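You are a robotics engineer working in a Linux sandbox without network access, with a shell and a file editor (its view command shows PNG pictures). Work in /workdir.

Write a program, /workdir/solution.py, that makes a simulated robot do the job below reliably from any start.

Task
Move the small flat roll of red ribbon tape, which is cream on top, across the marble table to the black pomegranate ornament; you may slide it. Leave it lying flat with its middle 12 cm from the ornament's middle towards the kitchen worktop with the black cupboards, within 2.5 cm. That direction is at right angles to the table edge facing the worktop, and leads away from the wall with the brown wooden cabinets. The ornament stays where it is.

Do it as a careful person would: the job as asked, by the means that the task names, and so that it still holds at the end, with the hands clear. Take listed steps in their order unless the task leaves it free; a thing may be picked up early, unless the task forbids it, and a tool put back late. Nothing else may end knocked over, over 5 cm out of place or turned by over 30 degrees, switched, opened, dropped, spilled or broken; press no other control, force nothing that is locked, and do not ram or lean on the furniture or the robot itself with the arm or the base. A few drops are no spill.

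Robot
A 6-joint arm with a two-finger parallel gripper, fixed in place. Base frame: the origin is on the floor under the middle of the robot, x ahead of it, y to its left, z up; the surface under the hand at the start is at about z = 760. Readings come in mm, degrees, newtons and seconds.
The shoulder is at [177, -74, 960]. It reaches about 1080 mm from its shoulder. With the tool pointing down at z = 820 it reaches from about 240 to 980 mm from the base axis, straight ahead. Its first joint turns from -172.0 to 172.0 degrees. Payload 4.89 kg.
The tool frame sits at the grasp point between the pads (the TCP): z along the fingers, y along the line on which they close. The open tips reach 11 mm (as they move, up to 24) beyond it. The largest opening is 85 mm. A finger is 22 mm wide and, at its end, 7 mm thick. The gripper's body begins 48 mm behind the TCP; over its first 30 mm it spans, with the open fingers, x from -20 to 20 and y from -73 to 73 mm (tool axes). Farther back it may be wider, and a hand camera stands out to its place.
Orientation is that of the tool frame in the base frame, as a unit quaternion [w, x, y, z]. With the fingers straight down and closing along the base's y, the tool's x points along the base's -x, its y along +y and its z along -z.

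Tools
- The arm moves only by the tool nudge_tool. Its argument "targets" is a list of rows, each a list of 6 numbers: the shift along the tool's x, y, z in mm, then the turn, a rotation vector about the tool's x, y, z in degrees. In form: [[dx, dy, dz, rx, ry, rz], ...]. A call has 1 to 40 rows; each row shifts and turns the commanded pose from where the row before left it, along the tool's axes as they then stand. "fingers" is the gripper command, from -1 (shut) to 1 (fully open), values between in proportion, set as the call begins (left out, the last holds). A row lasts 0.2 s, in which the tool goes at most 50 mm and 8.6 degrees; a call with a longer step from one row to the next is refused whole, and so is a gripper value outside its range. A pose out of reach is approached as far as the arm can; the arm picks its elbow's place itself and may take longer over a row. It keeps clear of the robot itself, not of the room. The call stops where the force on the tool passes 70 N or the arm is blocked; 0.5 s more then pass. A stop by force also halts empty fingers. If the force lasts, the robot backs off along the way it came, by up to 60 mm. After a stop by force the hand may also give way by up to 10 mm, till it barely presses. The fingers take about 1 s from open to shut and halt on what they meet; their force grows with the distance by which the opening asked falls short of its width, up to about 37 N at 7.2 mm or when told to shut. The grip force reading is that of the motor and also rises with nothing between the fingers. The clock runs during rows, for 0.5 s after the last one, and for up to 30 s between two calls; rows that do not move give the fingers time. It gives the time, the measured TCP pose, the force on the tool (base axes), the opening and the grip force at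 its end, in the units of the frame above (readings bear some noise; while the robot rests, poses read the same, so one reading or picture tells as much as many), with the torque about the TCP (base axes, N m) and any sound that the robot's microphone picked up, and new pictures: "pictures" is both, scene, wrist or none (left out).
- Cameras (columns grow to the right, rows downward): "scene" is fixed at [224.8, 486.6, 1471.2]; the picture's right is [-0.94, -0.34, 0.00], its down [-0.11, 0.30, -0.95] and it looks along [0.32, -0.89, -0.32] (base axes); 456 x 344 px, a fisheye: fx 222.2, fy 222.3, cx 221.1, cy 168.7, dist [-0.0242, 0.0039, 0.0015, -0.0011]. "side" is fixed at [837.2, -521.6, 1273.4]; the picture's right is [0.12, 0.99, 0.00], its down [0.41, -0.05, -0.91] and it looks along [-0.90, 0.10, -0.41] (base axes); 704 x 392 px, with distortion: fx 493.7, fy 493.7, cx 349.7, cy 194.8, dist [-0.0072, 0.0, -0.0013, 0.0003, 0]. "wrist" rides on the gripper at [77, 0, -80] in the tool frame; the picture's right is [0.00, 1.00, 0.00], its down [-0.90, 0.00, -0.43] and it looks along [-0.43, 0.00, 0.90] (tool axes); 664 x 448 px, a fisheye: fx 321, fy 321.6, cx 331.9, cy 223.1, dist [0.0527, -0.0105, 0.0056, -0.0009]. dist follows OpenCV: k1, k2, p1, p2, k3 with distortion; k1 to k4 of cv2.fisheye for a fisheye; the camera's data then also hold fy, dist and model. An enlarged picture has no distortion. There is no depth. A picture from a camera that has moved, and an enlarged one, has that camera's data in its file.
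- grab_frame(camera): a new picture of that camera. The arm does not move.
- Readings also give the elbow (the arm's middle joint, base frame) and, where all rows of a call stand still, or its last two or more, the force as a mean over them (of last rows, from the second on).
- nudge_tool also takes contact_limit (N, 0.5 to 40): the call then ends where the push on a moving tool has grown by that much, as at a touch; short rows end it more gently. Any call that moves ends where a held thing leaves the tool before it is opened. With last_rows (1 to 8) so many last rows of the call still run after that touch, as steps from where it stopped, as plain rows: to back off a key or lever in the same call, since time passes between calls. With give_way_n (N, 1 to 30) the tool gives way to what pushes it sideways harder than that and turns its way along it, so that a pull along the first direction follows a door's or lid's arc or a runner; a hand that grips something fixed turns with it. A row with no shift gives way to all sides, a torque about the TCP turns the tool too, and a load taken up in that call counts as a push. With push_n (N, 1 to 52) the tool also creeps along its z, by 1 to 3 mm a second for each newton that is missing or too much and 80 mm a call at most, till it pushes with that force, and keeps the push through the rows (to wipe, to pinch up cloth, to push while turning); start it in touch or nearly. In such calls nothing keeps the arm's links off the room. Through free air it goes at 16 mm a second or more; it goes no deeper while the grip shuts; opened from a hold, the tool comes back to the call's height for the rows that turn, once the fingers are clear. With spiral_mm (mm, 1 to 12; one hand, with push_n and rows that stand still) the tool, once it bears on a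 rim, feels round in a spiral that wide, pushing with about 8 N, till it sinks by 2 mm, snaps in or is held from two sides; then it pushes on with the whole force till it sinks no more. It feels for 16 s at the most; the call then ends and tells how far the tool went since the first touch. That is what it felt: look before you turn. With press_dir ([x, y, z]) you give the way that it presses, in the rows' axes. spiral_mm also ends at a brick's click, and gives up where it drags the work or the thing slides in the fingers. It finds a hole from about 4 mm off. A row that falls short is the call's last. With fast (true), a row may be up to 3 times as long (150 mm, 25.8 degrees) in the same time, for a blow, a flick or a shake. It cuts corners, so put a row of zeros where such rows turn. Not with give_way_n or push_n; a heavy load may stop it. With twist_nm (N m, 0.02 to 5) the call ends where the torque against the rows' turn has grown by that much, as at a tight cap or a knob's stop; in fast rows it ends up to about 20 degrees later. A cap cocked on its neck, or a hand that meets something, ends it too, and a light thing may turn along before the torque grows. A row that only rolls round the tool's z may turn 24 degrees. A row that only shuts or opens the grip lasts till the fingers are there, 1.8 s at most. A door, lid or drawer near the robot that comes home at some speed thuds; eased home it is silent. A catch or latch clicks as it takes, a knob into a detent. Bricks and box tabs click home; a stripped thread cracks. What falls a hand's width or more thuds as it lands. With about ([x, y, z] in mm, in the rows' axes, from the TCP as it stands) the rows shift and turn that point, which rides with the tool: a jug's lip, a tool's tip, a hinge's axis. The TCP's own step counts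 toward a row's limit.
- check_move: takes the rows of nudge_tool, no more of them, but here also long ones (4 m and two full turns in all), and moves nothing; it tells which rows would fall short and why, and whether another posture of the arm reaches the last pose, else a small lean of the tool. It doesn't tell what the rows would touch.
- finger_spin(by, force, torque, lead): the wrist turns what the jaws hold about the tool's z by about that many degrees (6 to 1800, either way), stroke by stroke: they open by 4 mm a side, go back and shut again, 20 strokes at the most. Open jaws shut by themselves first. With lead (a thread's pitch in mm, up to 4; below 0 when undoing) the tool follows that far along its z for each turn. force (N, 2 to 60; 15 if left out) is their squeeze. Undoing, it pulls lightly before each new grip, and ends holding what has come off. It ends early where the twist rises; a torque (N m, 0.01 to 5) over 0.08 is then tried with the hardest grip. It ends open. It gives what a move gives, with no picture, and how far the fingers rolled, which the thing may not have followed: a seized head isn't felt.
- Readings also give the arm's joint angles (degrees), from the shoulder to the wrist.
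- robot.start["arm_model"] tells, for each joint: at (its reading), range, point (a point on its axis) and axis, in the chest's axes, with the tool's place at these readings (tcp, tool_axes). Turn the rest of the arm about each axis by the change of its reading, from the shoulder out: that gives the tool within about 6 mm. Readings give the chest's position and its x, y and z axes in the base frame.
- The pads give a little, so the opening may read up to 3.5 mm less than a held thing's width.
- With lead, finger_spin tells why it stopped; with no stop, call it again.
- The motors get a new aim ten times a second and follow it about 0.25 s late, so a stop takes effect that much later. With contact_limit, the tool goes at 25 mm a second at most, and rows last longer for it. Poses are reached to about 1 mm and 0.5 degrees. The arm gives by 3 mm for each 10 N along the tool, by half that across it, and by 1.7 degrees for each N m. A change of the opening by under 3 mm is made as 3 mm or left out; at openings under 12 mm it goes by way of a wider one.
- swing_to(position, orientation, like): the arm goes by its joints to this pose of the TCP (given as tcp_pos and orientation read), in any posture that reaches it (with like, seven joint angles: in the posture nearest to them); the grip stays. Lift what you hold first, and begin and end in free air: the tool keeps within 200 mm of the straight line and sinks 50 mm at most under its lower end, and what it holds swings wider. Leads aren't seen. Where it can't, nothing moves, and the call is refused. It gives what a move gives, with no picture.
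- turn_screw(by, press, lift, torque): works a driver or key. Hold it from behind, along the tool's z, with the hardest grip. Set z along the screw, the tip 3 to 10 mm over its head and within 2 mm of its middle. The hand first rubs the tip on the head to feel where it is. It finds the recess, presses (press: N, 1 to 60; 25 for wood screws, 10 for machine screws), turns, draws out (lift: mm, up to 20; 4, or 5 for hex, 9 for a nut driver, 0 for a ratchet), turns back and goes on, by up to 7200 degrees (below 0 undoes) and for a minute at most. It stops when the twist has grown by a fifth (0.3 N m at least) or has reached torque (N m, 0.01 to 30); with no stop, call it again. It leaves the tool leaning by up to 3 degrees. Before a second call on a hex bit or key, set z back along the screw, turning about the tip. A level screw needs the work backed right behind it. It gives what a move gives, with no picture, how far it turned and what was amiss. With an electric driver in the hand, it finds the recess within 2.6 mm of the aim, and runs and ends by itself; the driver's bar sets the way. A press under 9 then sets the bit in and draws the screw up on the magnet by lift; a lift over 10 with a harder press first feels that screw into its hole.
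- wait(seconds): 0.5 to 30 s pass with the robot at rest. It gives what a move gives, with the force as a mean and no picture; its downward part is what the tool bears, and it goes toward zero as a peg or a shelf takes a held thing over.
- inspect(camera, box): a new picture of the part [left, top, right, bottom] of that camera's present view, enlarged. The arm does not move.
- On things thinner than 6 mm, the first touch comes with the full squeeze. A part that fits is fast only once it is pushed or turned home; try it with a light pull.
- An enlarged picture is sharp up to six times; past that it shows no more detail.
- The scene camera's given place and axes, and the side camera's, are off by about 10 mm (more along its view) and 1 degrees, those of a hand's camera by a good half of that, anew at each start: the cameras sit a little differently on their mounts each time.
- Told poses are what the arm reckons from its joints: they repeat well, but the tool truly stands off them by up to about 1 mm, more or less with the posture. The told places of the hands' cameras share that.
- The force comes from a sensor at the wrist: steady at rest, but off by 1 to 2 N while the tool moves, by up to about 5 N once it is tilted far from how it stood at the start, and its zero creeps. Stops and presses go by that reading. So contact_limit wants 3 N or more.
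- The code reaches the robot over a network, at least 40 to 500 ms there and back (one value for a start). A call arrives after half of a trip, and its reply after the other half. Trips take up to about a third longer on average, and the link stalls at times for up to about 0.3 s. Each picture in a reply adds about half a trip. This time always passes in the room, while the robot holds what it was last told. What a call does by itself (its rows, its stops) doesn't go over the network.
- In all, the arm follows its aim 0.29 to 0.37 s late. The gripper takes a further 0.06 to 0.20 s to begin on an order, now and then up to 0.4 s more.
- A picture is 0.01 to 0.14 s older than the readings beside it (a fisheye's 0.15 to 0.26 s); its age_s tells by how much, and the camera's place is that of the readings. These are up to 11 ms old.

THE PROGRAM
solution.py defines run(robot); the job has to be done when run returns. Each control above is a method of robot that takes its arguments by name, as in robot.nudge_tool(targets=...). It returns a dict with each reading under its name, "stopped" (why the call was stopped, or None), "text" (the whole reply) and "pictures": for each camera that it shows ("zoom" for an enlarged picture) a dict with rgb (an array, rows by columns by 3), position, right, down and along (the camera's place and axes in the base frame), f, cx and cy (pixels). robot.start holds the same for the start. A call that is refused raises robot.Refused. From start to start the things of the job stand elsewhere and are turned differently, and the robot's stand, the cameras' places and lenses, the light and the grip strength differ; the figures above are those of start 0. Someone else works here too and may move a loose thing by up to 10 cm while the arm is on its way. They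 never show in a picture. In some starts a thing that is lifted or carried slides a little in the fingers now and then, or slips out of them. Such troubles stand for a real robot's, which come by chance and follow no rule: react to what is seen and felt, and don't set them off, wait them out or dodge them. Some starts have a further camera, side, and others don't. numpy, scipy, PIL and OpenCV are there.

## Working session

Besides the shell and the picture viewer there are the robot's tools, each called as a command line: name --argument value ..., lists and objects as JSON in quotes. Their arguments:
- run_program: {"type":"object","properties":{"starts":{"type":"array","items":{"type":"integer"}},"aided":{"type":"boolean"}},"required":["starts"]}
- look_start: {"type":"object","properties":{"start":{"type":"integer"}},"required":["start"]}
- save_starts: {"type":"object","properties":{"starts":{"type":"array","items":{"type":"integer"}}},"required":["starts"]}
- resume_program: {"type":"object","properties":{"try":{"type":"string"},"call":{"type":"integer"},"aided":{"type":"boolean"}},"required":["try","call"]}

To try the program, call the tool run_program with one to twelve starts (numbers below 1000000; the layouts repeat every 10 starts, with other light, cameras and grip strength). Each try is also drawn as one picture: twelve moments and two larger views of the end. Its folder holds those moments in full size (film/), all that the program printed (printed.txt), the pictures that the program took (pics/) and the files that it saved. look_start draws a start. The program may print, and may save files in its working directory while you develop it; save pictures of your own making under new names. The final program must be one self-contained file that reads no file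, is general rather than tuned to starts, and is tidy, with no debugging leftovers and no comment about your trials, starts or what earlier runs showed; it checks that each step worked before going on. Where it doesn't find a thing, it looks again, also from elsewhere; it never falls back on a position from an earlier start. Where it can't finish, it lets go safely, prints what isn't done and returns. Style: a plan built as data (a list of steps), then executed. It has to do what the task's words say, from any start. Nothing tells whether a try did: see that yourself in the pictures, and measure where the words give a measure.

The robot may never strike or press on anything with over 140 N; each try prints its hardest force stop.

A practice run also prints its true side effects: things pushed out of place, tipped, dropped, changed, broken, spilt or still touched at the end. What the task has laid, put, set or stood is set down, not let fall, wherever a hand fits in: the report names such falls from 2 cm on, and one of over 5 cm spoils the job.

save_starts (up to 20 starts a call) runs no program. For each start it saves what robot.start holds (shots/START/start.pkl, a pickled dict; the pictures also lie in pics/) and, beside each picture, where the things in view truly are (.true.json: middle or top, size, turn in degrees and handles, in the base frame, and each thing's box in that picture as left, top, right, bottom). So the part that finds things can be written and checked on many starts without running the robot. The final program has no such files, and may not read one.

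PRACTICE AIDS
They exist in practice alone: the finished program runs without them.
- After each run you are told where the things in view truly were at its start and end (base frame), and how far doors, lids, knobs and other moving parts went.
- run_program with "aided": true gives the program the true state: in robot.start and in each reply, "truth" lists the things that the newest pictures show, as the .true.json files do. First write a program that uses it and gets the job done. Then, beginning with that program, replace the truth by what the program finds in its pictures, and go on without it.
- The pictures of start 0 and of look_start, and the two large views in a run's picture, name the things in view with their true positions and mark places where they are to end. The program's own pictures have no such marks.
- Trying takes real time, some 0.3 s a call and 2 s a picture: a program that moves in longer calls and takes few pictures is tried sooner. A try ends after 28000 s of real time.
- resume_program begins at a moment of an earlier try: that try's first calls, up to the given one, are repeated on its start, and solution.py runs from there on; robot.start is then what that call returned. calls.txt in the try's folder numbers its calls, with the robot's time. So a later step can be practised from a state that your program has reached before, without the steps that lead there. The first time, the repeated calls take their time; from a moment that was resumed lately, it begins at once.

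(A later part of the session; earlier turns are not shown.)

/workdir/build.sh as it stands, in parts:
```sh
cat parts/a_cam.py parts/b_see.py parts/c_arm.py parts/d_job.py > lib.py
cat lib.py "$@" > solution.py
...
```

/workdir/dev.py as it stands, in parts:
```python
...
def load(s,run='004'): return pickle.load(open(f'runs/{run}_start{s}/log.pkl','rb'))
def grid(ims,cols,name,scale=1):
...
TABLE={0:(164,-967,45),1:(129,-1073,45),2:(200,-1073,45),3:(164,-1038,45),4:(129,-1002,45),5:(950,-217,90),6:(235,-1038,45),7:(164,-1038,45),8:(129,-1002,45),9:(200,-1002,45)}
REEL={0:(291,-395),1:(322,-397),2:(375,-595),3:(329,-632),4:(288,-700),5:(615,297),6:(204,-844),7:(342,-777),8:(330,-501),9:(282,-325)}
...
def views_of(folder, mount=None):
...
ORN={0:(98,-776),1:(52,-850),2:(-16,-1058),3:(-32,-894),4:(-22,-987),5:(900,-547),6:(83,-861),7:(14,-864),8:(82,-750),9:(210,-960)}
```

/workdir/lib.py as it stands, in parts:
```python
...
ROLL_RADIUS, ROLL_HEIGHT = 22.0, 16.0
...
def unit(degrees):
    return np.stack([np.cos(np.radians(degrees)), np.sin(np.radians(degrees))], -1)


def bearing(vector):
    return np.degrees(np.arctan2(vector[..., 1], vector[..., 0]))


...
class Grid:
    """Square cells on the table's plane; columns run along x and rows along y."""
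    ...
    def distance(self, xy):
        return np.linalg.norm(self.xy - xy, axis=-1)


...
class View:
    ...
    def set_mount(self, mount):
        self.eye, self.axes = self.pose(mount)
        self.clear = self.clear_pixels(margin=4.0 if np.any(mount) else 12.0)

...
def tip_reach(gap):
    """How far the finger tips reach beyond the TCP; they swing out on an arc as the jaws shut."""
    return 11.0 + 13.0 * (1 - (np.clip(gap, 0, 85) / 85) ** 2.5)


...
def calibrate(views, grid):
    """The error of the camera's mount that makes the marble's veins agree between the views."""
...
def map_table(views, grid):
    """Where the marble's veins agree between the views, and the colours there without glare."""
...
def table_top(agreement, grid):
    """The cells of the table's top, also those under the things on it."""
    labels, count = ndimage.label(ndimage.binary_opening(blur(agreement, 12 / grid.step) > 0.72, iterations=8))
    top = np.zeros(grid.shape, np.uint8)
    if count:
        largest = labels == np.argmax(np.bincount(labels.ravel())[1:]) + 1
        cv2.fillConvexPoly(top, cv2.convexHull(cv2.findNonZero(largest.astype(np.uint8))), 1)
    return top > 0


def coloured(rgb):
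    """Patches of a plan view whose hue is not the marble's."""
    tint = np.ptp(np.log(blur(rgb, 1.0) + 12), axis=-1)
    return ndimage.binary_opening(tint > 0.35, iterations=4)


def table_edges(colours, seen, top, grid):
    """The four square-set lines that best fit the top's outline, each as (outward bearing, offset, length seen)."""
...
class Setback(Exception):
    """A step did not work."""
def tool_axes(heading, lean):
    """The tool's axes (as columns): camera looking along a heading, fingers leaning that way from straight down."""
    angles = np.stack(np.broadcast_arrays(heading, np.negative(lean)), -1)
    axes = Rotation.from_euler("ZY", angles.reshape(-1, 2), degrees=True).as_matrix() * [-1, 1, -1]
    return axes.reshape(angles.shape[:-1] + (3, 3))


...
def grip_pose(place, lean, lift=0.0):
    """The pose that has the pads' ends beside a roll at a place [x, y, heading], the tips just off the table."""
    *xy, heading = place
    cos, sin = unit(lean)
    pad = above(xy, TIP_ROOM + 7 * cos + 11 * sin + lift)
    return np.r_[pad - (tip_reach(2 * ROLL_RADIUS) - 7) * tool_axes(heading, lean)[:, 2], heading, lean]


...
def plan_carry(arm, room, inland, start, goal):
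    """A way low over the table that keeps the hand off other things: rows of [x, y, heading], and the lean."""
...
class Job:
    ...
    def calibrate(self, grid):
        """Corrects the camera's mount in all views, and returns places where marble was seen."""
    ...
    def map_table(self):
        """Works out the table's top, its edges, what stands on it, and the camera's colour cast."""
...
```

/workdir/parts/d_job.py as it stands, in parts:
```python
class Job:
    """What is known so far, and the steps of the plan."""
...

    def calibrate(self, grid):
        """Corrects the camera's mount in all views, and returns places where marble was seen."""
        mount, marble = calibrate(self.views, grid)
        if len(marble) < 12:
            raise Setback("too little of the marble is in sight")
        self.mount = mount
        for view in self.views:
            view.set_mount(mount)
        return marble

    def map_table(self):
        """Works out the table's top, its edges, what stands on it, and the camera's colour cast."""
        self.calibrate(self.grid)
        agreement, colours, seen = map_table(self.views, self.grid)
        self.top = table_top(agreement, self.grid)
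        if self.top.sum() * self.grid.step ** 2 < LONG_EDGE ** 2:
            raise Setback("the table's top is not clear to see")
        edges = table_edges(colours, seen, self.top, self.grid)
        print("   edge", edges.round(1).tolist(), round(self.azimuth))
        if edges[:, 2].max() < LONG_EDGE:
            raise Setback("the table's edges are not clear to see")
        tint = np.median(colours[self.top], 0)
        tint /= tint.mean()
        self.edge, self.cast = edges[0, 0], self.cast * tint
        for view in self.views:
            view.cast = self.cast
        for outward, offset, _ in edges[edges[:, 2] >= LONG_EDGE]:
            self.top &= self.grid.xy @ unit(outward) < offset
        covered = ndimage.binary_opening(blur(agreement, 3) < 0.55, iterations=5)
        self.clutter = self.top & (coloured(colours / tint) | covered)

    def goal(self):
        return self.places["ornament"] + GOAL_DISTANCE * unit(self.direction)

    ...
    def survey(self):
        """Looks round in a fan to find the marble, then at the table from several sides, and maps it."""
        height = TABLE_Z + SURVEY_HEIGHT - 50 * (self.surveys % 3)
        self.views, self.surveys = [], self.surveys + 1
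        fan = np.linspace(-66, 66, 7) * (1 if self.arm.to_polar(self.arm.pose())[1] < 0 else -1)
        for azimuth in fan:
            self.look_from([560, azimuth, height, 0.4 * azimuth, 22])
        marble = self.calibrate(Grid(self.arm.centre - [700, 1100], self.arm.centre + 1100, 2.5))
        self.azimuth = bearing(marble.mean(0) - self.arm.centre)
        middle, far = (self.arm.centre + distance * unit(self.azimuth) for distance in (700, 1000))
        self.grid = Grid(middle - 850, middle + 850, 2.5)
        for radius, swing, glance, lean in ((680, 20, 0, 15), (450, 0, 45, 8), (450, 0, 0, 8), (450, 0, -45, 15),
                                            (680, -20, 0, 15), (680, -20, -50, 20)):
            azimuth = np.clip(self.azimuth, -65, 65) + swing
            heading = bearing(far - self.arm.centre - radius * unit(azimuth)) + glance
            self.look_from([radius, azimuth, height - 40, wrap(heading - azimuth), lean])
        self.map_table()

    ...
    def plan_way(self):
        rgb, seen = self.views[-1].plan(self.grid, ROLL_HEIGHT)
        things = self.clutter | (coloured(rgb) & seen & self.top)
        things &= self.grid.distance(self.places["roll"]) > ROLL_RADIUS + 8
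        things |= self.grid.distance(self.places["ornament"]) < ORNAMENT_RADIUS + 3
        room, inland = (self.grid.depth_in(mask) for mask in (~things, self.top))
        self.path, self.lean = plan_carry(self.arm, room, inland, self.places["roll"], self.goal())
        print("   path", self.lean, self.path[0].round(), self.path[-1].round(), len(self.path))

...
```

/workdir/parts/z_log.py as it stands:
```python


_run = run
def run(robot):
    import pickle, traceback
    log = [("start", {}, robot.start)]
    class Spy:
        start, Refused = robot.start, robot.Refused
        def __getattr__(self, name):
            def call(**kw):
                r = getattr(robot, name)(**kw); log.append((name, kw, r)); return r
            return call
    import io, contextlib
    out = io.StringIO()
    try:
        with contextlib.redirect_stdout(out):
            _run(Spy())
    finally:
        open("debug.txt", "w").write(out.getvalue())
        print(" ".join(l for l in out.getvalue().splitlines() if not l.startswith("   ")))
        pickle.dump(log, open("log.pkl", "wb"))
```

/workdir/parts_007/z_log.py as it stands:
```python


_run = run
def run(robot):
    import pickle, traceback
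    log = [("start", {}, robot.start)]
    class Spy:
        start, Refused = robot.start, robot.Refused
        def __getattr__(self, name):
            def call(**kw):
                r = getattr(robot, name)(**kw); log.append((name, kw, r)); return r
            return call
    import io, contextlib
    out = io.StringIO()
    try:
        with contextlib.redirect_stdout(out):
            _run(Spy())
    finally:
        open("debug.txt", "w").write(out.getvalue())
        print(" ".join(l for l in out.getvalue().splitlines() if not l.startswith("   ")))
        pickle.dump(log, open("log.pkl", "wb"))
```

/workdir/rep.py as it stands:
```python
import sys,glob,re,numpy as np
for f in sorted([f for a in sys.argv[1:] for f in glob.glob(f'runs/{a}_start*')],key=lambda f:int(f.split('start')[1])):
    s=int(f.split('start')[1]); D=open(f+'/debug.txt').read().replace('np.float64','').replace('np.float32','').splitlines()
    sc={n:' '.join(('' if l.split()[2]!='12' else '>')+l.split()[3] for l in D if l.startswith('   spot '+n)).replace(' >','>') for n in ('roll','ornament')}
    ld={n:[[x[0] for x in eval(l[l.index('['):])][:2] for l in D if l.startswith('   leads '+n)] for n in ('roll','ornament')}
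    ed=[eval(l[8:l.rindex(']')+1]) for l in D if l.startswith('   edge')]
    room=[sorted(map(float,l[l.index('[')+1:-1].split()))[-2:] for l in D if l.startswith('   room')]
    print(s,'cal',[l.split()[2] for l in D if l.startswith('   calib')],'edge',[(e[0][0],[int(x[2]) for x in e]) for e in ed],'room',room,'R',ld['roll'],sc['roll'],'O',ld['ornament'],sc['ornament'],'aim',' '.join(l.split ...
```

```bash
cd /workdir && python rep.py 009; grep -H "path\|down" runs/009_*/debug.txt | cut -c10-150; python - <<'E'
from dev import *
import lib
ims=[]
for s in (30,31,32,33,35,37,39,47):
    L=pickle.load(open(f'runs/009_start{s}/log.pkl','rb')); z=None
    for n,kw,r in L:
        if 'tcp_pos' in r: z=r['tcp_pos'][2]
        if n=='grab_frame' and z<850: im=r['pictures']['wrist']['rgb']
    ims.append(im)
grid(ims,4,'a.png',0.55)
E
```

```text
30 cal ['63', '410'] edge [(45.0, [927, 515, 42, 100])] room [[0.14, 1.38]] R [[0.7, 0.37]] 0.95>0.96 0.97>0.98 0.81>0.84 O [[0.63, 0.55]] 0.71>0.85 0.83>0.91 0.84>0.91 aim 0.0 0.79 lean 0 0
31 cal ['56', '458'] edge [(45.0, [810, 737, 25, 80])] room [[0.21, 1.3]] R [[0.63, 0.39]] 0.9>0.98 0.84>0.84 O [[0.52, 0.21]] 0.66>0.91 0.76>0.88 aim 0.93 lean 10
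32 cal ['64', '711'] edge [(45.0, [917, 745, 42, 32])] room [[0.17, 1.33]] R [[0.73, 0.33]] 0.78>0.82 0.87>0.89 0.95>0.96 O [[0.5, 0.27]] 0.73>0.87 0.8>0.87 0.82>0.88 aim 0.0 0.73 lean 18 18
33 cal ['60', '994'] edge [(45.0, [15, 767, 22, 52])] room [[0.17, 1.35]] R [[0.67, 0.37]] 0.86>0.88 0.92>0.93 0.97>0.98 O [[0.7, 0.28]] 0.75>0.88 0.77>0.9 0.84>0.92 aim 0.0 0.76 lean 0 0
34 cal ['53', '207'] edge [(45.0, [37, 705, 37, 62])] room [[0.18, 1.37]] R [[0.84, 0.41]] 0.88>0.86 0.97>0.86 O [[0.66, 0.29]] 0.75>0.81 0.75>0.82 aim 0.77 lean 0
35 cal ['194', '2044'] edge [(0.0, [50, 760, 802, 277])] room [[0.11, 1.38]] R [[0.74, 0.31]] 0.97>0.98 0.96>0.97 0.92>0.93 O [[0.5, 0.33]] 0.82>0.85 0.82>0.87 0.79>0.82 aim 0.0 0.8 lean 10 10
36 cal ['55', '139'] edge [(45.0, [892, 955, 92, 67])] room [[0.14, 1.39]] R [[0.82, 0.32]] 0.87>0.9 0.92>0.88 O [[0.62, 0.32]] 0.75>0.86 0.81>0.88 aim 0.82 lean 0
37 cal ['65', '372'] edge [(45.0, [1005, 765, 52, 77])] room [[0.18, 1.36]] R [[0.75, 0.37]] 0.89>0.89 0.9>0.9 O [[0.69, 0.32]] 0.8>0.91 0.8>0.89 aim 0.78 lean 10
38 cal ['57', '963'] edge [(45.0, [870, 717, 22, 360])] room [[0.17, 1.35]] R [[0.71, 0.37]] 0.89>0.89 0.88>0.92 0.91>0.92 O [[0.61, 0.3]] 0.8>0.9 0.76>0.85 0.85>0.91 aim 0.0 0.81 lean 0 0
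39 cal ['70', '1162'] edge [(45.0, [782, 735, 45, 47])] room [[0.12, 1.35]] R [[0.72, 0.33]] 0.96>0.98 0.92>0.94 0.9>0.91 O [[0.46, 0.32]] 0.81>0.83 0.81>0.84 0.8>0.86 aim 0.0 0.89 lean 25 10
45 cal ['192', '1894'] edge [(0.0, [52, 767, 890, 310])] room [[0.08, 1.38]] R [[0.8, 0.32]] 0.97>0.97 0.93>0.93 O [[0.62, 0.33]] 0.87>0.89 0.76>0.79 aim 0.79 lean 10
47 cal ['60', '323'] edge [(45.0, [927, 755, 32, 75])] room [[0.19, 1.33]] R [[0.76, 0.38]] 0.83>0.86 0.76>0.79 0.86>0.86 O [[0.7, 0.41]] 0.85>0.92 0.68>0.78 0.79>0.89 aim 0.0 0.79 lean 10 0
start30/debug.txt:   path 0 [ 290. -397.  240.] [ 183. -693.  240.] 14
start30/debug.txt:   path 0 [ 222. -399.  300.] [ 184. -693.  270.] 15
start30/debug.txt:   down [182.7, -693.4, 784.5] [0.4, 0.4, -0.2] stopped in row 4: the force on the tool changed by as much as was asked; th
start31/debug.txt:   path 10 [ 322. -397.   60.] [ 136. -771.  -90.] 22
start31/debug.txt:   down [135.5, -768.6, 788.8] [0.2, 0.3, 1.0] stopped in row 4: the force on the tool changed by as much as was asked; the
start32/debug.txt:   path 18 [ 377. -597.  300.] [  67. -977.  270.] 18
start32/debug.txt:   path 18 [ 324. -568.  285.] [  67. -977.  270.] 19
start32/debug.txt:   down [68.3, -971.7, 789.1] [0.2, -0.3, 0.0] stopped in row 5: the force on the tool changed by as much as was asked; the
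start33/debug.txt:   path 0 [ 328. -632.  270.] [  52. -808.  270.] 13
start33/debug.txt:   path 0 [ 413. -588.  270.] [  52. -808.  270.] 16
start33/debug.txt:   down [51.4, -807.6, 784.4] [0.1, -0.2, 0.8] stopped in row 4: the force on the tool changed by as much as was asked; the
start34/debug.txt:   path 0 [ 290. -700.  270.] [  63. -905.  270.] 11
start34/debug.txt:   down [63.6, -905.6, 784.2] [0.2, 0.2, 2.1] None
start35/debug.txt:   path 10 [614. 298.  15.] [ 901. -427.  -30.] 33
start35/debug.txt:   path 10 [660. 228.  15.] [ 901. -428.  -30.] 30
start35/debug.txt:   down [899.5, -425.6, 784.7] [-1.0, 0.1, 1.2] None
start36/debug.txt:   path 0 [ 203. -846.  225.] [ 166. -779.  225.] 4
start36/debug.txt:   down [166.0, -778.0, 786.0] [0.1, -0.1, 0.7] stopped in row 5: the force on the tool changed by as much as was asked; th
start37/debug.txt:   path 10 [ 343. -778.  300.] [  98. -783.  270.] 13
start37/debug.txt:   down [98.2, -781.1, 785.0] [0.8, -0.5, 1.0] None
start38/debug.txt:   path 0 [ 332. -502.  270.] [ 167. -667.  270.] 8
start38/debug.txt:   path 0 [ 294. -426.  270.] [ 167. -669.  270.] 11
start38/debug.txt:   down [167.0, -668.3, 784.6] [-0.1, -0.4, 0.2] stopped in row 5: the force on the tool changed by as much as was asked; t
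start39/debug.txt:   path 25 [ 281. -327.   60.] [ 294. -877.  -60.] 28
start39/debug.txt:   path 10 [ 336. -259.  225.] [ 294. -877.  345.] 33
start39/debug.txt:   down [292.1, -875.9, 785.9] [0.7, -1.3, 2.6] None
start45/debug.txt:   path 10 [615. 298.  15.] [ 902. -428.  -30.] 33
start45/debug.txt:   down [899.8, -425.7, 785.4] [0.2, -0.5, 1.3] None
start47/debug.txt:   path 10 [ 342. -778.  300.] [  97. -783.  270.] 13
start47/debug.txt:   path 0 [ 300. -722.  270.] [  98. -780.  270.] 10
start47/debug.txt:   down [98.5, -781.5, 784.4] [-0.4, -0.1, 3.0] None
```

View /workdir/pics/a.png

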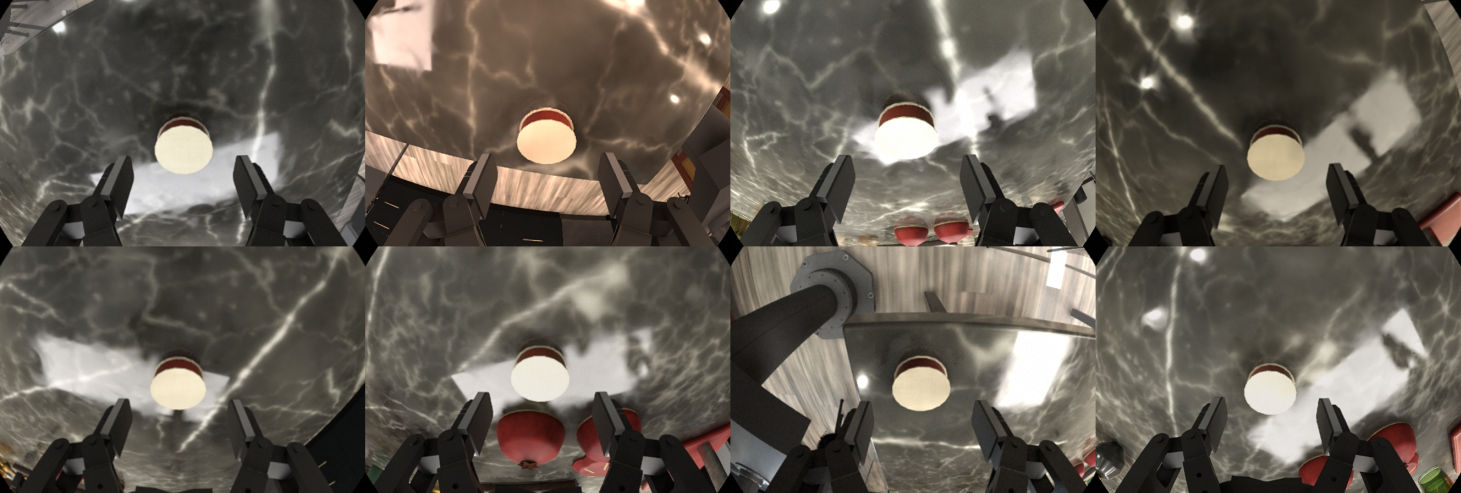

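View /workdir/runs/009_start31/film.png

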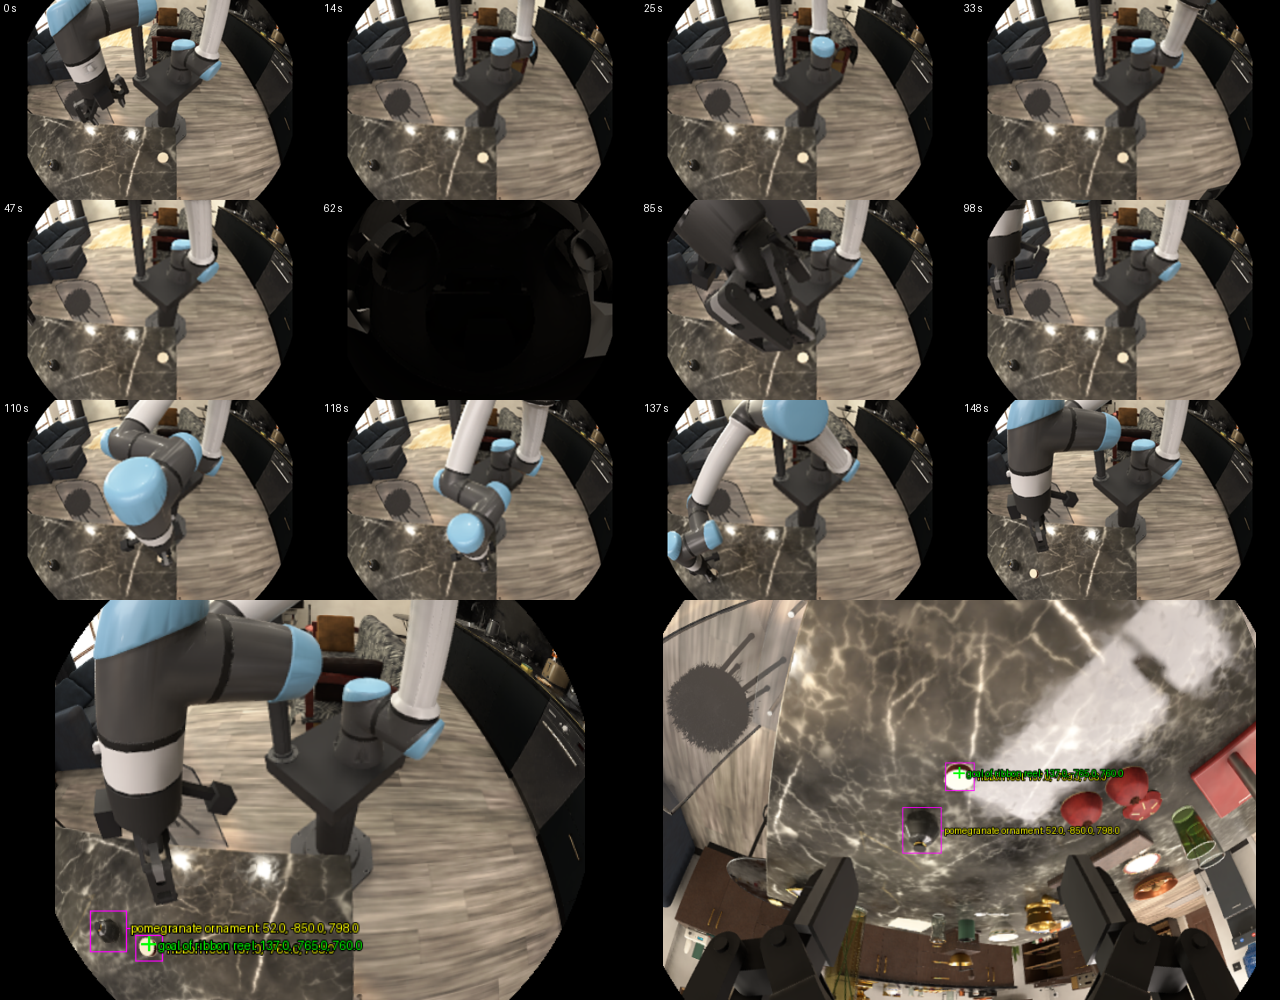

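```bash
cd /workdir && grep -H calib runs/009_*/debug.txt | cut -c10-100; cat > t8.py <<'E'
from dev import *
from lib import *
import sys
ims=[]
for s in map(int,sys.argv[2:]):
    f=f'runs/{sys.argv[1]}_start{s}'
    W=[v for v in views_of(f) if v.kind=='wrist'][:13]
    c=np.array(TABLE[s%10][:2])*0.7; g=Grid(c-850,c+850,2.5)
    print(s)
    for k in range(2):
        m,_=calibrate(W,g)
        for v in W: v.set_mount(m)
    ag,col,seen=map_table(W,g); top=table_top(ag,g)
    print(table_edges(col,seen,top,g).round(1).tolist())
    ims+=[col[::-1]*1.3,(ag*255)[::-1],(top*180+seen*70)[::-1]]
grid(ims,3,'a.png',0.55)
E
python t8.py 009 33 34 36
```

```text
start30/debug.txt:   calib 117 63 [-30.2   3.5 -12.9   0.4   1.1   1.2]
start30/debug.txt:   calib 456 410 [ 0.4  1.1  2.6 -0.   0.5  0.3]
start31/debug.txt:   calib 110 56 [-26.1   9.4 -13.7  -0.4  -0.    0.3]
start31/debug.txt:   calib 504 458 [-0.4  1.3  3.8 -0.2 -0.4  0.5]
start32/debug.txt:   calib 116 64 [-18.2  17.8  -4.6  -0.9   0.1  -1. ]
start32/debug.txt:   calib 783 711 [-3.1  4.9  8.9 -0.3 -0.1  0.3]
start33/debug.txt:   calib 116 60 [-2.4 11.2 -4.2 -1.2  0.4 -0.5]
start33/debug.txt:   calib 1195 994 [ 6.8  1.5  4.9 -0.8  0.2  0.6]
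start34/debug.txt:   calib 115 53 [-38.7  20.6 -15.6  -0.2  -0.3  -1. ]
start34/debug.txt:   calib 213 207 [-7.   4.3  6.9  0.2 -0.7 -0. ]
start35/debug.txt:   calib 244 194 [ 6.7  7.6 -1.7  0.6 -0.1 -0.4]
start35/debug.txt:   calib 2319 2044 [ 4.6  5.3 -3.3  0.7 -0.2  0. ]
start36/debug.txt:   calib 136 55 [-30.7  33.2 -27.7  -0.4  -0.2  -3.2]
start36/debug.txt:   calib 161 139 [-3.1  3.2  2.1  0.8 -0.3 -0.2]
start37/debug.txt:   calib 128 65 [-30.7  10.  -16.   -0.2  -0.1   0.4]
start37/debug.txt:   calib 400 372 [-2.5  5.1 -0.6 -0.3 -0.7  0. ]
start38/debug.txt:   calib 107 57 [ 1.5  2.9 -5.1 -0.4  0.3  0.3]
start38/debug.txt:   calib 1214 963 [ 3.3  3.2 -6.  -0.4 -0.1  0.3]
start39/debug.txt:   calib 128 70 [ 3.1 -4.8  3.8 -0.2  1.3 -0. ]
start39/debug.txt:   calib 1453 1162 [ 0.2 -5.7 -0.2 -0.1  0.9  0.4]
start45/debug.txt:   calib 225 192 [ 0.7  4.6 -3.9 -0.1 -0.5  0. ]
start45/debug.txt:   calib 2108 1894 [ 0.3  3.1 -3.7 -0.  -0.5  0.2]
start47/debug.txt:   calib 125 60 [-27.    2.9 -28.2   1.1   0.6   1.8]
start47/debug.txt:   calib 357 323 [  7.    6.2 -11.8   0.2   0.3  -0.5]
33
   calib 740 636 [ 6.9  1.5  4.8 -0.8  0.2  0.6]
   calib 1149 941 [ 6.7  1.6  4.9 -0.8  0.2  0.7]
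[[45.0, 64.1, 57.5], [135.0, -361.6, 757.5], [225.0, 901.1, 22.5], [315.0, 1321.5, 50.0]]
34
   calib 751 680 [-7.4  4.4  6.8  0.2 -0.6 -0. ]
   calib 1085 934 [-7.6  4.3  6.8  0.2 -0.6 -0. ]
[[45.0, 55.8, 725.0], [135.0, -315.9, 617.5], [225.0, 1040.2, 32.5], [315.0, 1205.1, 60.0]]
36
   calib 784 717 [-2.2  2.8  2.3  0.9 -0.4 -0.1]
   calib 1150 1015 [-2.   2.8  2.4  0.9 -0.4 -0.1]
[[45.0, 101.0, 825.0], [135.0, -412.7, 980.0], [225.0, 931.3, 25.0], [315.0, 1381.4, 52.5]]
```

View /workdir/pics/a.png

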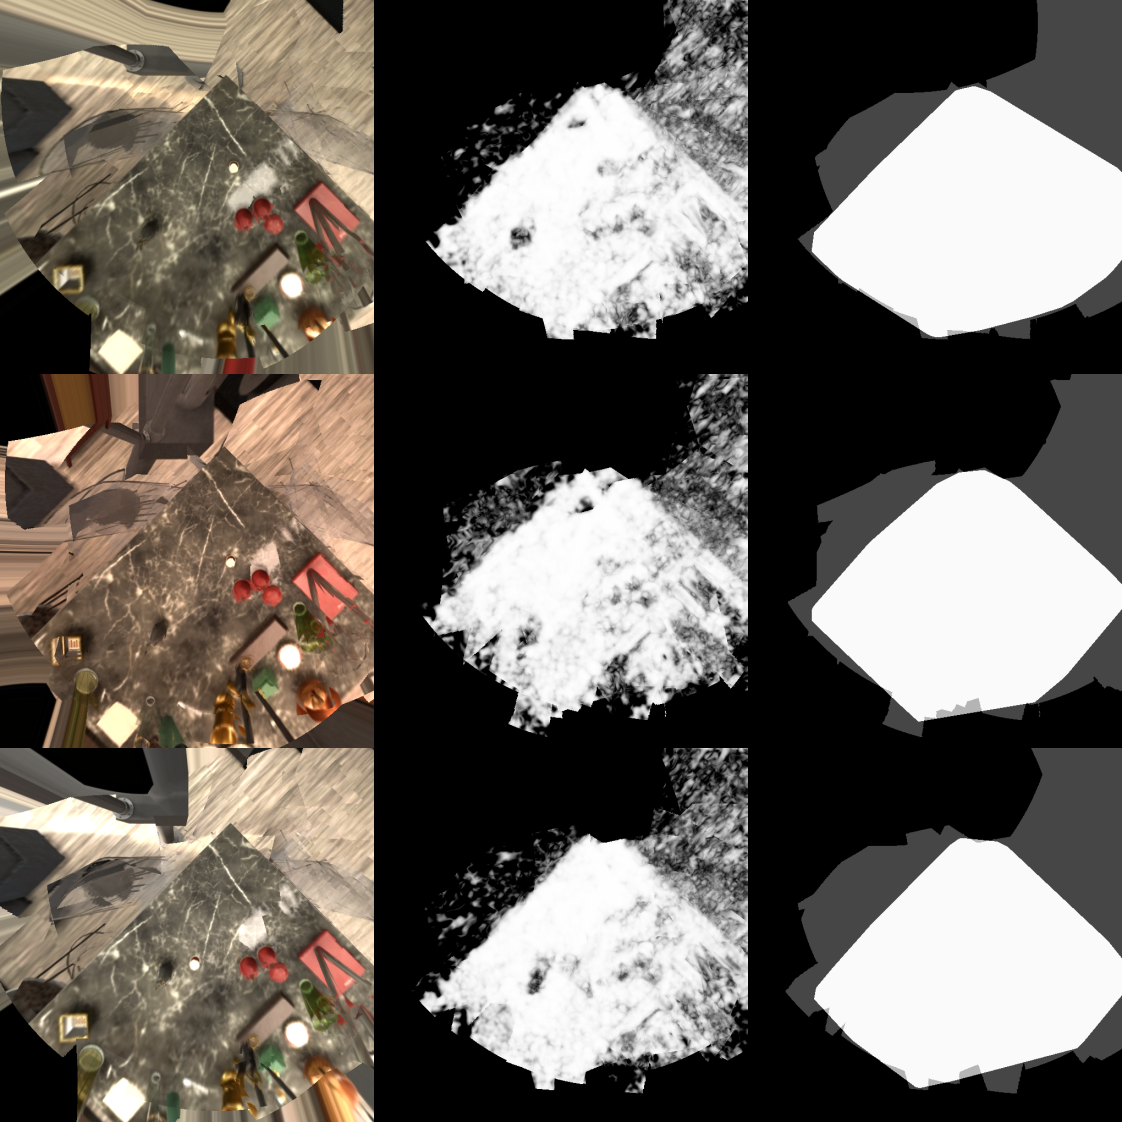

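```bash
cd /workdir && cat > t9.py <<'E'
from dev import *
from lib import *
import sys,io,contextlib
from multiprocessing import Pool
def one(f):
    cv2.setNumThreads(1)
    s=int(f.split('start')[1])
    W=[v for v in views_of(f) if v.kind=='wrist']
    n=7 if '009' in f else 6
    if s==27: W=W[6:]
    az=float([l for l in open(f+'/debug.txt') if 'edge' in l][0].split()[-1])
    W=[v for v in W[:n] if abs(bearing(v.tcp[:2]-[60,0])-az)<50]+W[n:n+6]
    c=np.array([60,0])+700*unit(az); g=Grid(c-850,c+850,2.5)
    with contextlib.redirect_stdout(io.StringIO()):
        for k in range(2):
            m,pts=calibrate(W,g)
            for v in W: v.set_mount(m)
    np.save('cache_'+f.split('/')[1]+'.npy',m)
    ag,col,seen=map_table(W,g); o=f'{s} az {az} n {len(W)} {len(pts)} '
    T=TABLE[s%10]; u=(g.xy-T[:2])@unit(T[2]); v=(g.xy-T[:2])@unit(T[2]+90)
    for th in (0.72,0.8,0.86):
        top=table_top(ag+0.72-th,g)
        o+=f'| {top.sum()*6.25e-6:.2f} u {u[top].max():.0f} v {v[top].max():.0f} {table_edges(col,seen,top,g)[:,2].astype(int)}'
    return o
if __name__=='__main__':
    F=[f for a in sys.argv[1:] for f in sorted(glob.glob(f'runs/{a}_start*'))]
    with Pool(2) as P:
        for o in P.imap(one,F): print(o)
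E
time python t9.py 008 009
```

```text
20 az -61.0 n 10 155 | 1.03 u 739 v 498 [1052  410   42   97]| 0.98 u 704 v 493 [1052  410   42   85]| 0.92 u 695 v 486 [1022  412   37   70]
21 az -65.0 n 9 129 | 0.92 u 711 v 498 [1070  707   12   27]| 0.89 u 697 v 494 [1060  707   17   27]| 0.86 u 686 v 489 [1047  710   27   27]
22 az -64.0 n 9 134 | 0.97 u 720 v 518 [1320  785   15   40]| 0.90 u 702 v 512 [1280  785   22   40]| 0.83 u 690 v 503 [1182  747   25   37]
23 az -69.0 n 9 146 | 1.02 u 754 v 504 [1237  472    7   35]| 0.80 u 697 v 499 [930 470  37 385]| 0.74 u 682 v 493 [880 470  30 420]
24 az -71.0 n 9 166 | 1.08 u 802 v 503 [1047  697   20   25]| 1.01 u 698 v 498 [1200  697   37   25]| 0.97 u 689 v 492 [1102  697   37  122]
25 az -11.0 n 10 221 | 1.26 u 708 v 510 [ 75 675 890 157]| 1.07 u 698 v 500 [ 70 662 785 142]| 0.89 u 691 v 495 [237 595 785  37]
26 az -66.0 n 9 146 | 0.99 u 692 v 517 [1035  772   25   52]| 0.85 u 686 v 510 [990 772  25 290]| 0.78 u 681 v 505 [920 772  25 290]
27 az -66.0 n 8 117 | 0.83 u 717 v 499 [1262  467   22   55]| 0.75 u 703 v 493 [947 467  22  52]| 0.68 u 685 v 488 [795 470  27 352]
28 az -60.0 n 10 141 | 0.96 u 715 v 495 [740 485  35  70]| 0.92 u 701 v 490 [740 485  30  70]| 0.88 u 694 v 484 [740 480  30  57]
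29 az -64.0 n 9 144 | 0.99 u 689 v 506 [1107  657   22   45]| 0.92 u 684 v 501 [1082  657   22   72]| 0.80 u 677 v 496 [1057  657   25  420]
30 az -67.0 n 10 164 | 1.09 u 702 v 508 [972 602  42  67]| 1.03 u 693 v 501 [925 602  40  67]| 0.97 u 682 v 495 [737 602  40  67]
31 az -70.0 n 10 138 | 1.02 u 702 v 502 [882 667  27  55]| 0.97 u 693 v 497 [865 667  27  55]| 0.93 u 685 v 491 [850 667  27  55]
32 az -69.0 n 10 141 | 0.99 u 720 v 505 [832 797  22  40]| 0.87 u 693 v 498 [562 797  22 135]| 0.80 u 688 v 490 [495 737  30 117]
33 az -72.0 n 9 154 | 1.10 u 846 v 507 [ 25 742  22  45]| 1.00 u 705 v 504 [930 742  22  52]| 0.96 u 696 v 498 [907 742  22  52]
34 az -73.0 n 9 159 | 1.06 u 716 v 509 [1077  612   32   70]| 1.00 u 695 v 502 [1045  612   32   70]| 0.81 u 672 v 496 [307 612  32 122]
35 az -11.0 n 11 230 | 1.35 u 706 v 533 [ 47 665 825 275]| 1.28 u 696 v 523 [ 37 625 820 275]| 1.23 u 688 v 510 [ 37 610 815 250]
36 az -71.0 n 10 147 | 1.01 u 701 v 510 [775 960  25  57]| 0.94 u 691 v 506 [737 960  25 122]| 0.83 u 683 v 501 [717 960  25 320]
37 az -68.0 n 10 146 | 0.99 u 707 v 506 [1112  617   15   35]| 0.89 u 698 v 501 [815 617  12  55]| 0.86 u 689 v 496 [802 615  20  77]
38 az -70.0 n 10 164 | 1.07 u 698 v 499 [942 517  25  57]| 1.03 u 689 v 494 [862 517  25  57]| 0.94 u 684 v 487 [840 520  40  77]
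39 az -68.0 n 10 154 | 1.05 u 704 v 492 [1065  610   22   35]| 1.02 u 698 v 485 [1047  565   22   65]| 0.92 u 691 v 480 [887 550  22 117]
45 az -11.0 n 11 222 | 1.33 u 706 v 533 [ 50 622 890 312]| 1.27 u 696 v 525 [ 45 605 890 300]| 1.22 u 691 v 513 [ 45 590 890 260]
47 az -72.0 n 10 149 | 1.02 u 702 v 511 [862 642  40  50]| 0.90 u 694 v 504 [682 642  40  95]| 0.83 u 689 v 497 [652 640  40  95]
real	1m7.694s
user	2m7.720s
sys	0m4.857s
```

```bash
cd /workdir && python - <<'E'
p='parts/b_see.py'; s=open(p).read()
s=s.replace("12 / grid.step) > 0.72","12 / grid.step) > 0.8")
open(p,'w').write(s)
p='parts/d_job.py'; s=open(p).read()
a=s.index("    def calibrate(self"); b=s.index("    def map_table(self")
s=s[:a]+s[b:]
s=s.replace('''        """Works out the table's top, its edges, what stands on it, and the camera's colour cast."""
        self.calibrate(self.grid)
''','''        """Works out the camera's mount and colour cast, the table's top, its edges and what stands on it."""
        for _ in range(2):
            self.mount, _ = calibrate(self.views, self.grid)
            for view in self.views:
                view.set_mount(self.mount)
''')
s=s.replace('''        marble = self.calibrate(Grid(self.arm.centre - [700, 1100], self.arm.centre + 1100, 2.5))
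        self.azimuth = bearing(marble.mean(0) - self.arm.centre)
''','''        _, marble = calibrate(self.views, Grid(self.arm.centre - [700, 1100], self.arm.centre + 1100, 2.5))
        if len(marble) < 12:
            raise Setback("too little of the marble is in sight")
        self.azimuth = bearing(marble.mean(0) - self.arm.centre)
        self.views = list(itertools.compress(self.views, np.abs(fan - self.azimuth) < 50))
''')
open(p,'w').write(s)
E
sh build.sh parts/z_log.py
cat >> dev.py <<'E'
def rebuilt(f):
    """A Job as it stood after the survey, from a log."""
    import lib,io,contextlib,types
    L=pickle.load(open(f+'/log.pkl','rb'))
    job=lib.Job(types.SimpleNamespace(start=L[0][2]))
    W=[v for v in views_of(f) if v.kind=='wrist']
    job.azimuth=az=float([l for l in open(f+'/debug.txt') if 'edge' in l][0].split()[-1])
    job.views=[v for v in W[:7] if abs(lib.bearing(v.tcp[:2]-[60,0])-az)<50]+W[7:13]
    c=np.array([60,0])+700*lib.unit(az); job.grid=lib.Grid(c-850,c+850,2.5)
    with contextlib.redirect_stdout(io.StringIO()): job.map_table()
    for v in W[13:19]: v.set_mount(job.mount); v.cast=job.cast; job.views.append(v)
    s=int(f.split('start')[1]); job.direction=TABLE[s%10][2]
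    job.places={'roll':np.array(REEL[s%10],float),'ornament':np.array(ORN[s%10],float)}
    return job
E
cat > t10.py <<'E'
from dev import *
from lib import *
import lib,sys
from multiprocessing import Pool
def one(s):
    cv2.setNumThreads(1)
    job=rebuilt(f'runs/{sys.argv[1]}_start{s}'); g=job.grid; keep={}
    def pc(arm,room,inland,a,b): keep['r']=room; return plan_carry(arm,room,inland,a,b)
    lib.plan_carry=pc
    job.plan_way()
    ag,col,seen=map_table(job.views[:-6],g); im=np.clip(col*1.2,0,255).astype(np.uint8).copy()
    for m,c in ((keep['r'](g.xy)<0,(0,255,255)),(job.top,(255,255,0))):
        cv2.drawContours(im,cv2.findContours(m.astype(np.uint8),cv2.RETR_LIST,cv2.CHAIN_APPROX_NONE)[0],-1,c,1)
    for p in job.path:
        q=(p[:2]-g.low)/g.step; d=unit(p[2]+90)*16
        cv2.line(im,tuple((q-d).astype(int).tolist()),tuple((q+d).astype(int).tolist()),(0,255,0),1)
    return im[::-1][60:560,120:620] if s%10!=5 else im[::-1][100:650,170:670]
if __name__=='__main__':
    with Pool(2) as P: grid(P.map(one,list(map(int,sys.argv[2:]))),3,'a.png')
E
python t10.py 009 31 39 35 34 37 32
```

```text
   path 0 [ 282. -325.   45.] [ 295. -875.  -15.] 26
   path 0 [ 288. -700.  270.] [  63. -902.  270.] 11
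   path 10 [ 342. -777.  300.] [  99. -779.  270.] 13
   path 0 [ 322. -397.  270.] [ 137. -765.  270.] 17
   path 10 [615. 297.  15.] [ 900. -427.  -30.] 33
   path 18 [ 375. -595.  300.] [  69. -973.  270.] 18
```

View /workdir/pics/a.png

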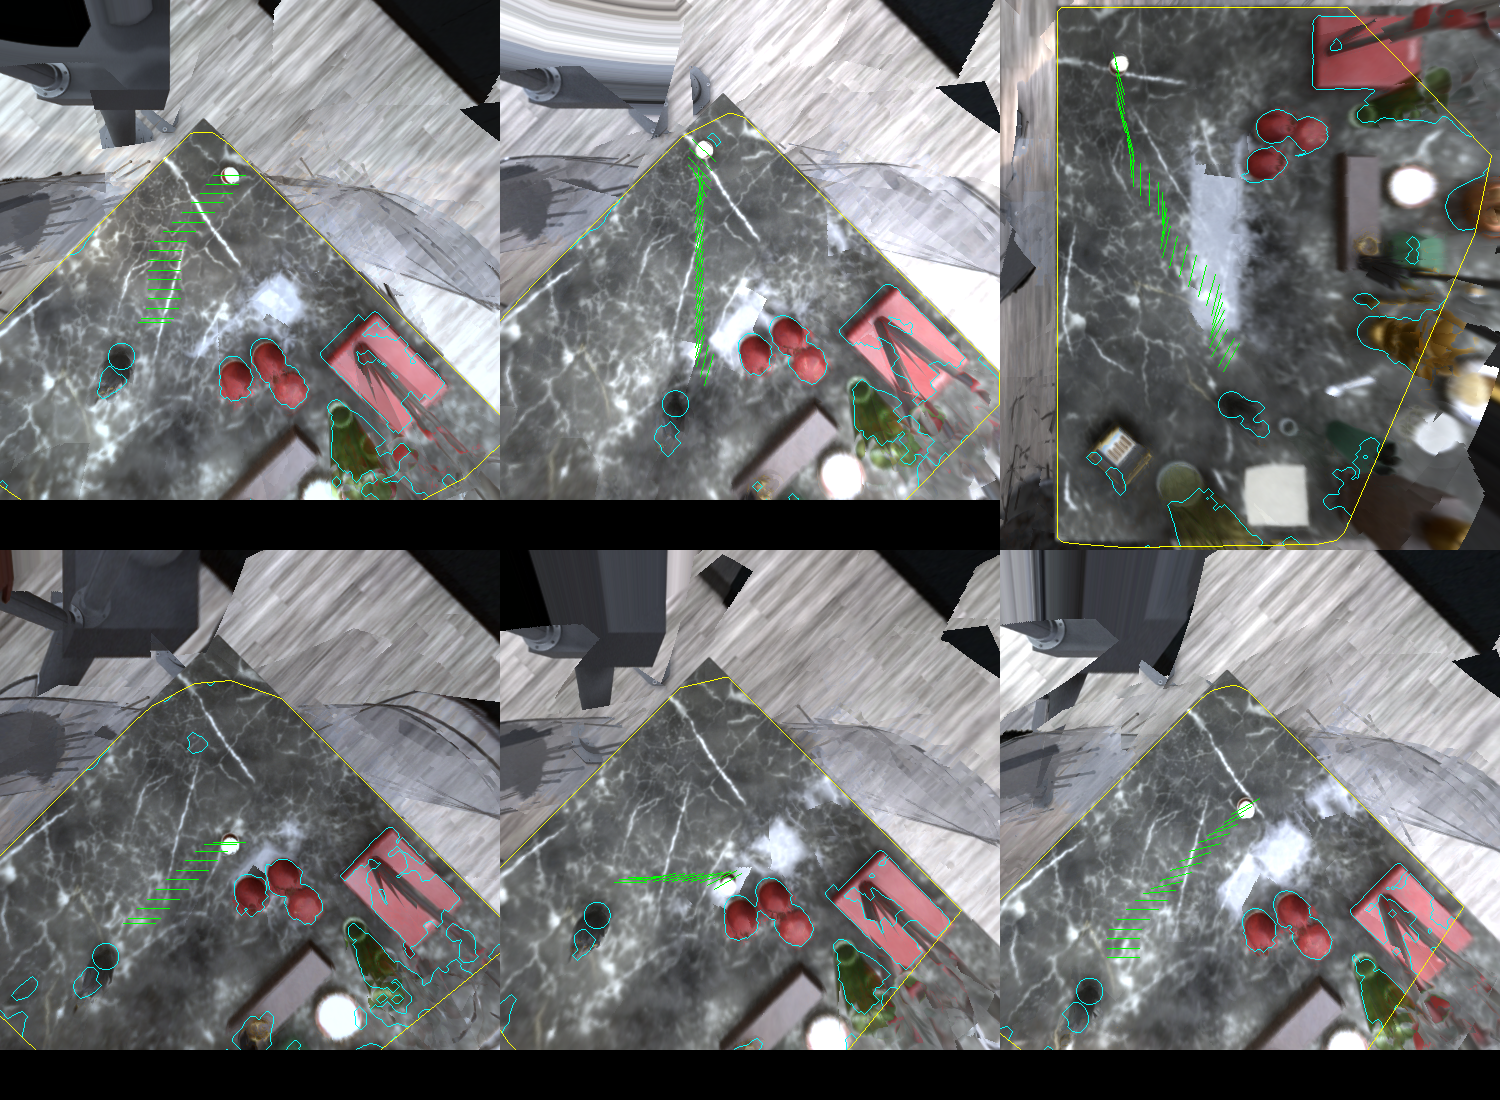

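```bash
cd /workdir && python - <<'E'
p='parts/d_job.py'; s=open(p).read()
s=s.replace('''        things = self.clutter | (coloured(rgb) & seen & self.top)
        things &= self.grid.distance(self.places["roll"]) > ROLL_RADIUS + 8
''','''        off_roll = self.grid.distance(self.places["roll"]) > ROLL_RADIUS + 8
        self.clutter &= off_roll
        things = self.clutter | (coloured(rgb) & seen & self.top & off_roll)
''')
open(p,'w').write(s)
import json,glob
seen={}
for f in glob.glob('shots/*/pics/*.true.json'):
    d=json.load(open(f)); d=d if isinstance(d,list) else d.get('things',d)
    for t in d:
        if isinstance(t,dict): seen[t['name']]=t.get('size')
print(seen)
E
sh build.sh parts/z_log.py
cat > t11.py <<'E'
from dev import *
from lib import *
import lib,sys,io,contextlib
from multiprocessing import Pool
def one(s):
    cv2.setNumThreads(1)
    job=rebuilt(f'runs/009_start{s}'); T=TABLE[s%10]; U,V=unit(T[2]),unit(T[2]+90); c=np.array(T[:2])
    obs=[(c+363*U-50*V,41,40),(c+273*U-25*V,41,40),(c+347*U-140*V,41,20),(np.array(ORN[s%10]),32,76)]
    out=[];plans=[]
    with contextlib.redirect_stdout(io.StringIO()):
        job.plan_way(); clutter=job.clutter.copy()
        for d,a in [(0,0)]+[(d,a+d) for d in (55,100) for a in range(0,360,30)]:
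            p=REEL[s%10]+d*unit(a)
            if (p-c)@U>675-25 or (p-c)@V>487-25 or min(np.linalg.norm(p-o)-r for o,r,h in obs)<22+8: continue
            job.places['roll']=p; job.clutter=clutter.copy()
            try: job.plan_way()
            except Setback as e: out.append(f'FAIL{p.round()}'); continue
            worst=1e9
            for i,pl in enumerate(job.path):
                gap=70 if i in(0,len(job.path)-1) else 44
                pose=grip_pose(pl,job.lean); A=tool_axes(*pose[3:]); tip=tip_reach(gap); h=gap/2
                pts=np.array([(x,sd*y,z) for sd in(-1,1) for x,y,z in [(x,y,z) for x in(-11,0,11) for y in(h,h+8) for z in(tip,tip-20,tip-38)]+[(x,h+30,tip-45) for x in(-15,0,15)]+[(x,73,-48) for x in (-20,20)]])@A.T+pose[:3]
                for o,r,hh in obs:
                    worst=min(worst,np.maximum(np.linalg.norm(pts[:,:2]-o,axis=1)-r,pts[:,2]-760-hh).min())
            out.append(f'{worst:.0f}/{job.lean}'+(f'/e{np.linalg.norm(job.path[-1,:2]-job.goal()):.0f}' if np.linalg.norm(job.path[-1,:2]-job.goal())>1 else ''))
            plans.append((job.path,job.lean))
    return s,' '.join(out),plans
if __name__=='__main__':
    A={}
    with Pool(2) as P:
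        for s,o,p in P.imap(one,range(30,40)): print(s,o); A[s]=p
    pickle.dump(A,open('plans.pkl','wb'))
E
time python t11.py
```

```text
{'ribbon reel': [44.0, 44.0, 16.0], 'marble table': [1285.0, 880.0], 'pomegranate ornament': [63.0, 63.0, 76.0], 'rose': [198.0, 69.0, 427.0], 'pomegranate half': [80.0, 80.0, 40.0], 'square dish': [112.0, 112.0, 28.0]}
30 73/0 53/0 34/0 34/0 34/0 34/0 34/0 34/0 34/0 34/0 34/0 34/0 34/0 34/0 34/0 34/0 34/0 34/0 34/0 34/0 34/0 34/0 34/0 34/0 53/0
31 34/0 34/0 34/0 34/0 34/0 34/0 34/0 34/0 34/0 34/0 34/0 34/0 34/0 34/0 34/0 34/0 34/0
32 53/18 53/18 53/18 53/18 53/18 53/18 53/18 53/18 53/18 53/18 53/18 53/18 53/18 53/18 53/18 53/18 53/18 53/18 53/18 53/18 53/18 53/18 53/18 53/18 53/18
33 34/0 34/0 34/0 34/0 34/0 34/0 34/0 34/0 34/0 34/0 34/0 34/0 34/0 34/0 34/0 34/0 34/0 34/0 34/0 34/0 34/0 34/0 34/0 34/0 34/0
34 34/0 34/0 34/0 34/0 34/0 34/0 34/0 32/0 33/0 32/10 25/25 34/0 34/0 34/0 34/0 34/0 34/0 34/0 33/0 34/0 34/0 34/0
35 28/10 28/10 28/10 28/10 28/10 28/10 28/10 28/10 28/10 28/10 28/10 28/10 28/10 28/10 28/10 28/10 28/10 28/10 28/10 28/10 28/10 28/10 28/10 28/10 28/10
36 46/0 32/0 34/0 38/0 47/0 34/10 32/0 34/0 22/0 21/10 22/0 30/0 32/0 34/0 34/0 22/0 19/18 21/18 21/10 34/10 30/0 34/0 34/0
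37 41/10 34/0 34/0 34/0 34/0 34/0 32/0 32/25 35/18 34/0 34/0 34/0 34/0 24/0 34/0 34/0
38 34/0 34/0 34/0 34/0 34/0 34/0 34/0 34/0 34/0 34/0 34/0 34/0 34/0 34/0 53/0 34/0 34/0 34/0 34/0 34/0 34/0 34/0 34/0 34/0 34/0
39 19/0 19/0 19/0 19/0 19/0 19/0 19/0 19/0 19/0 19/0 19/0 19/0 19/0 19/0 19/0 19/0 19/0
real	1m25.931s
user	2m39.187s
sys	0m3.745s
```

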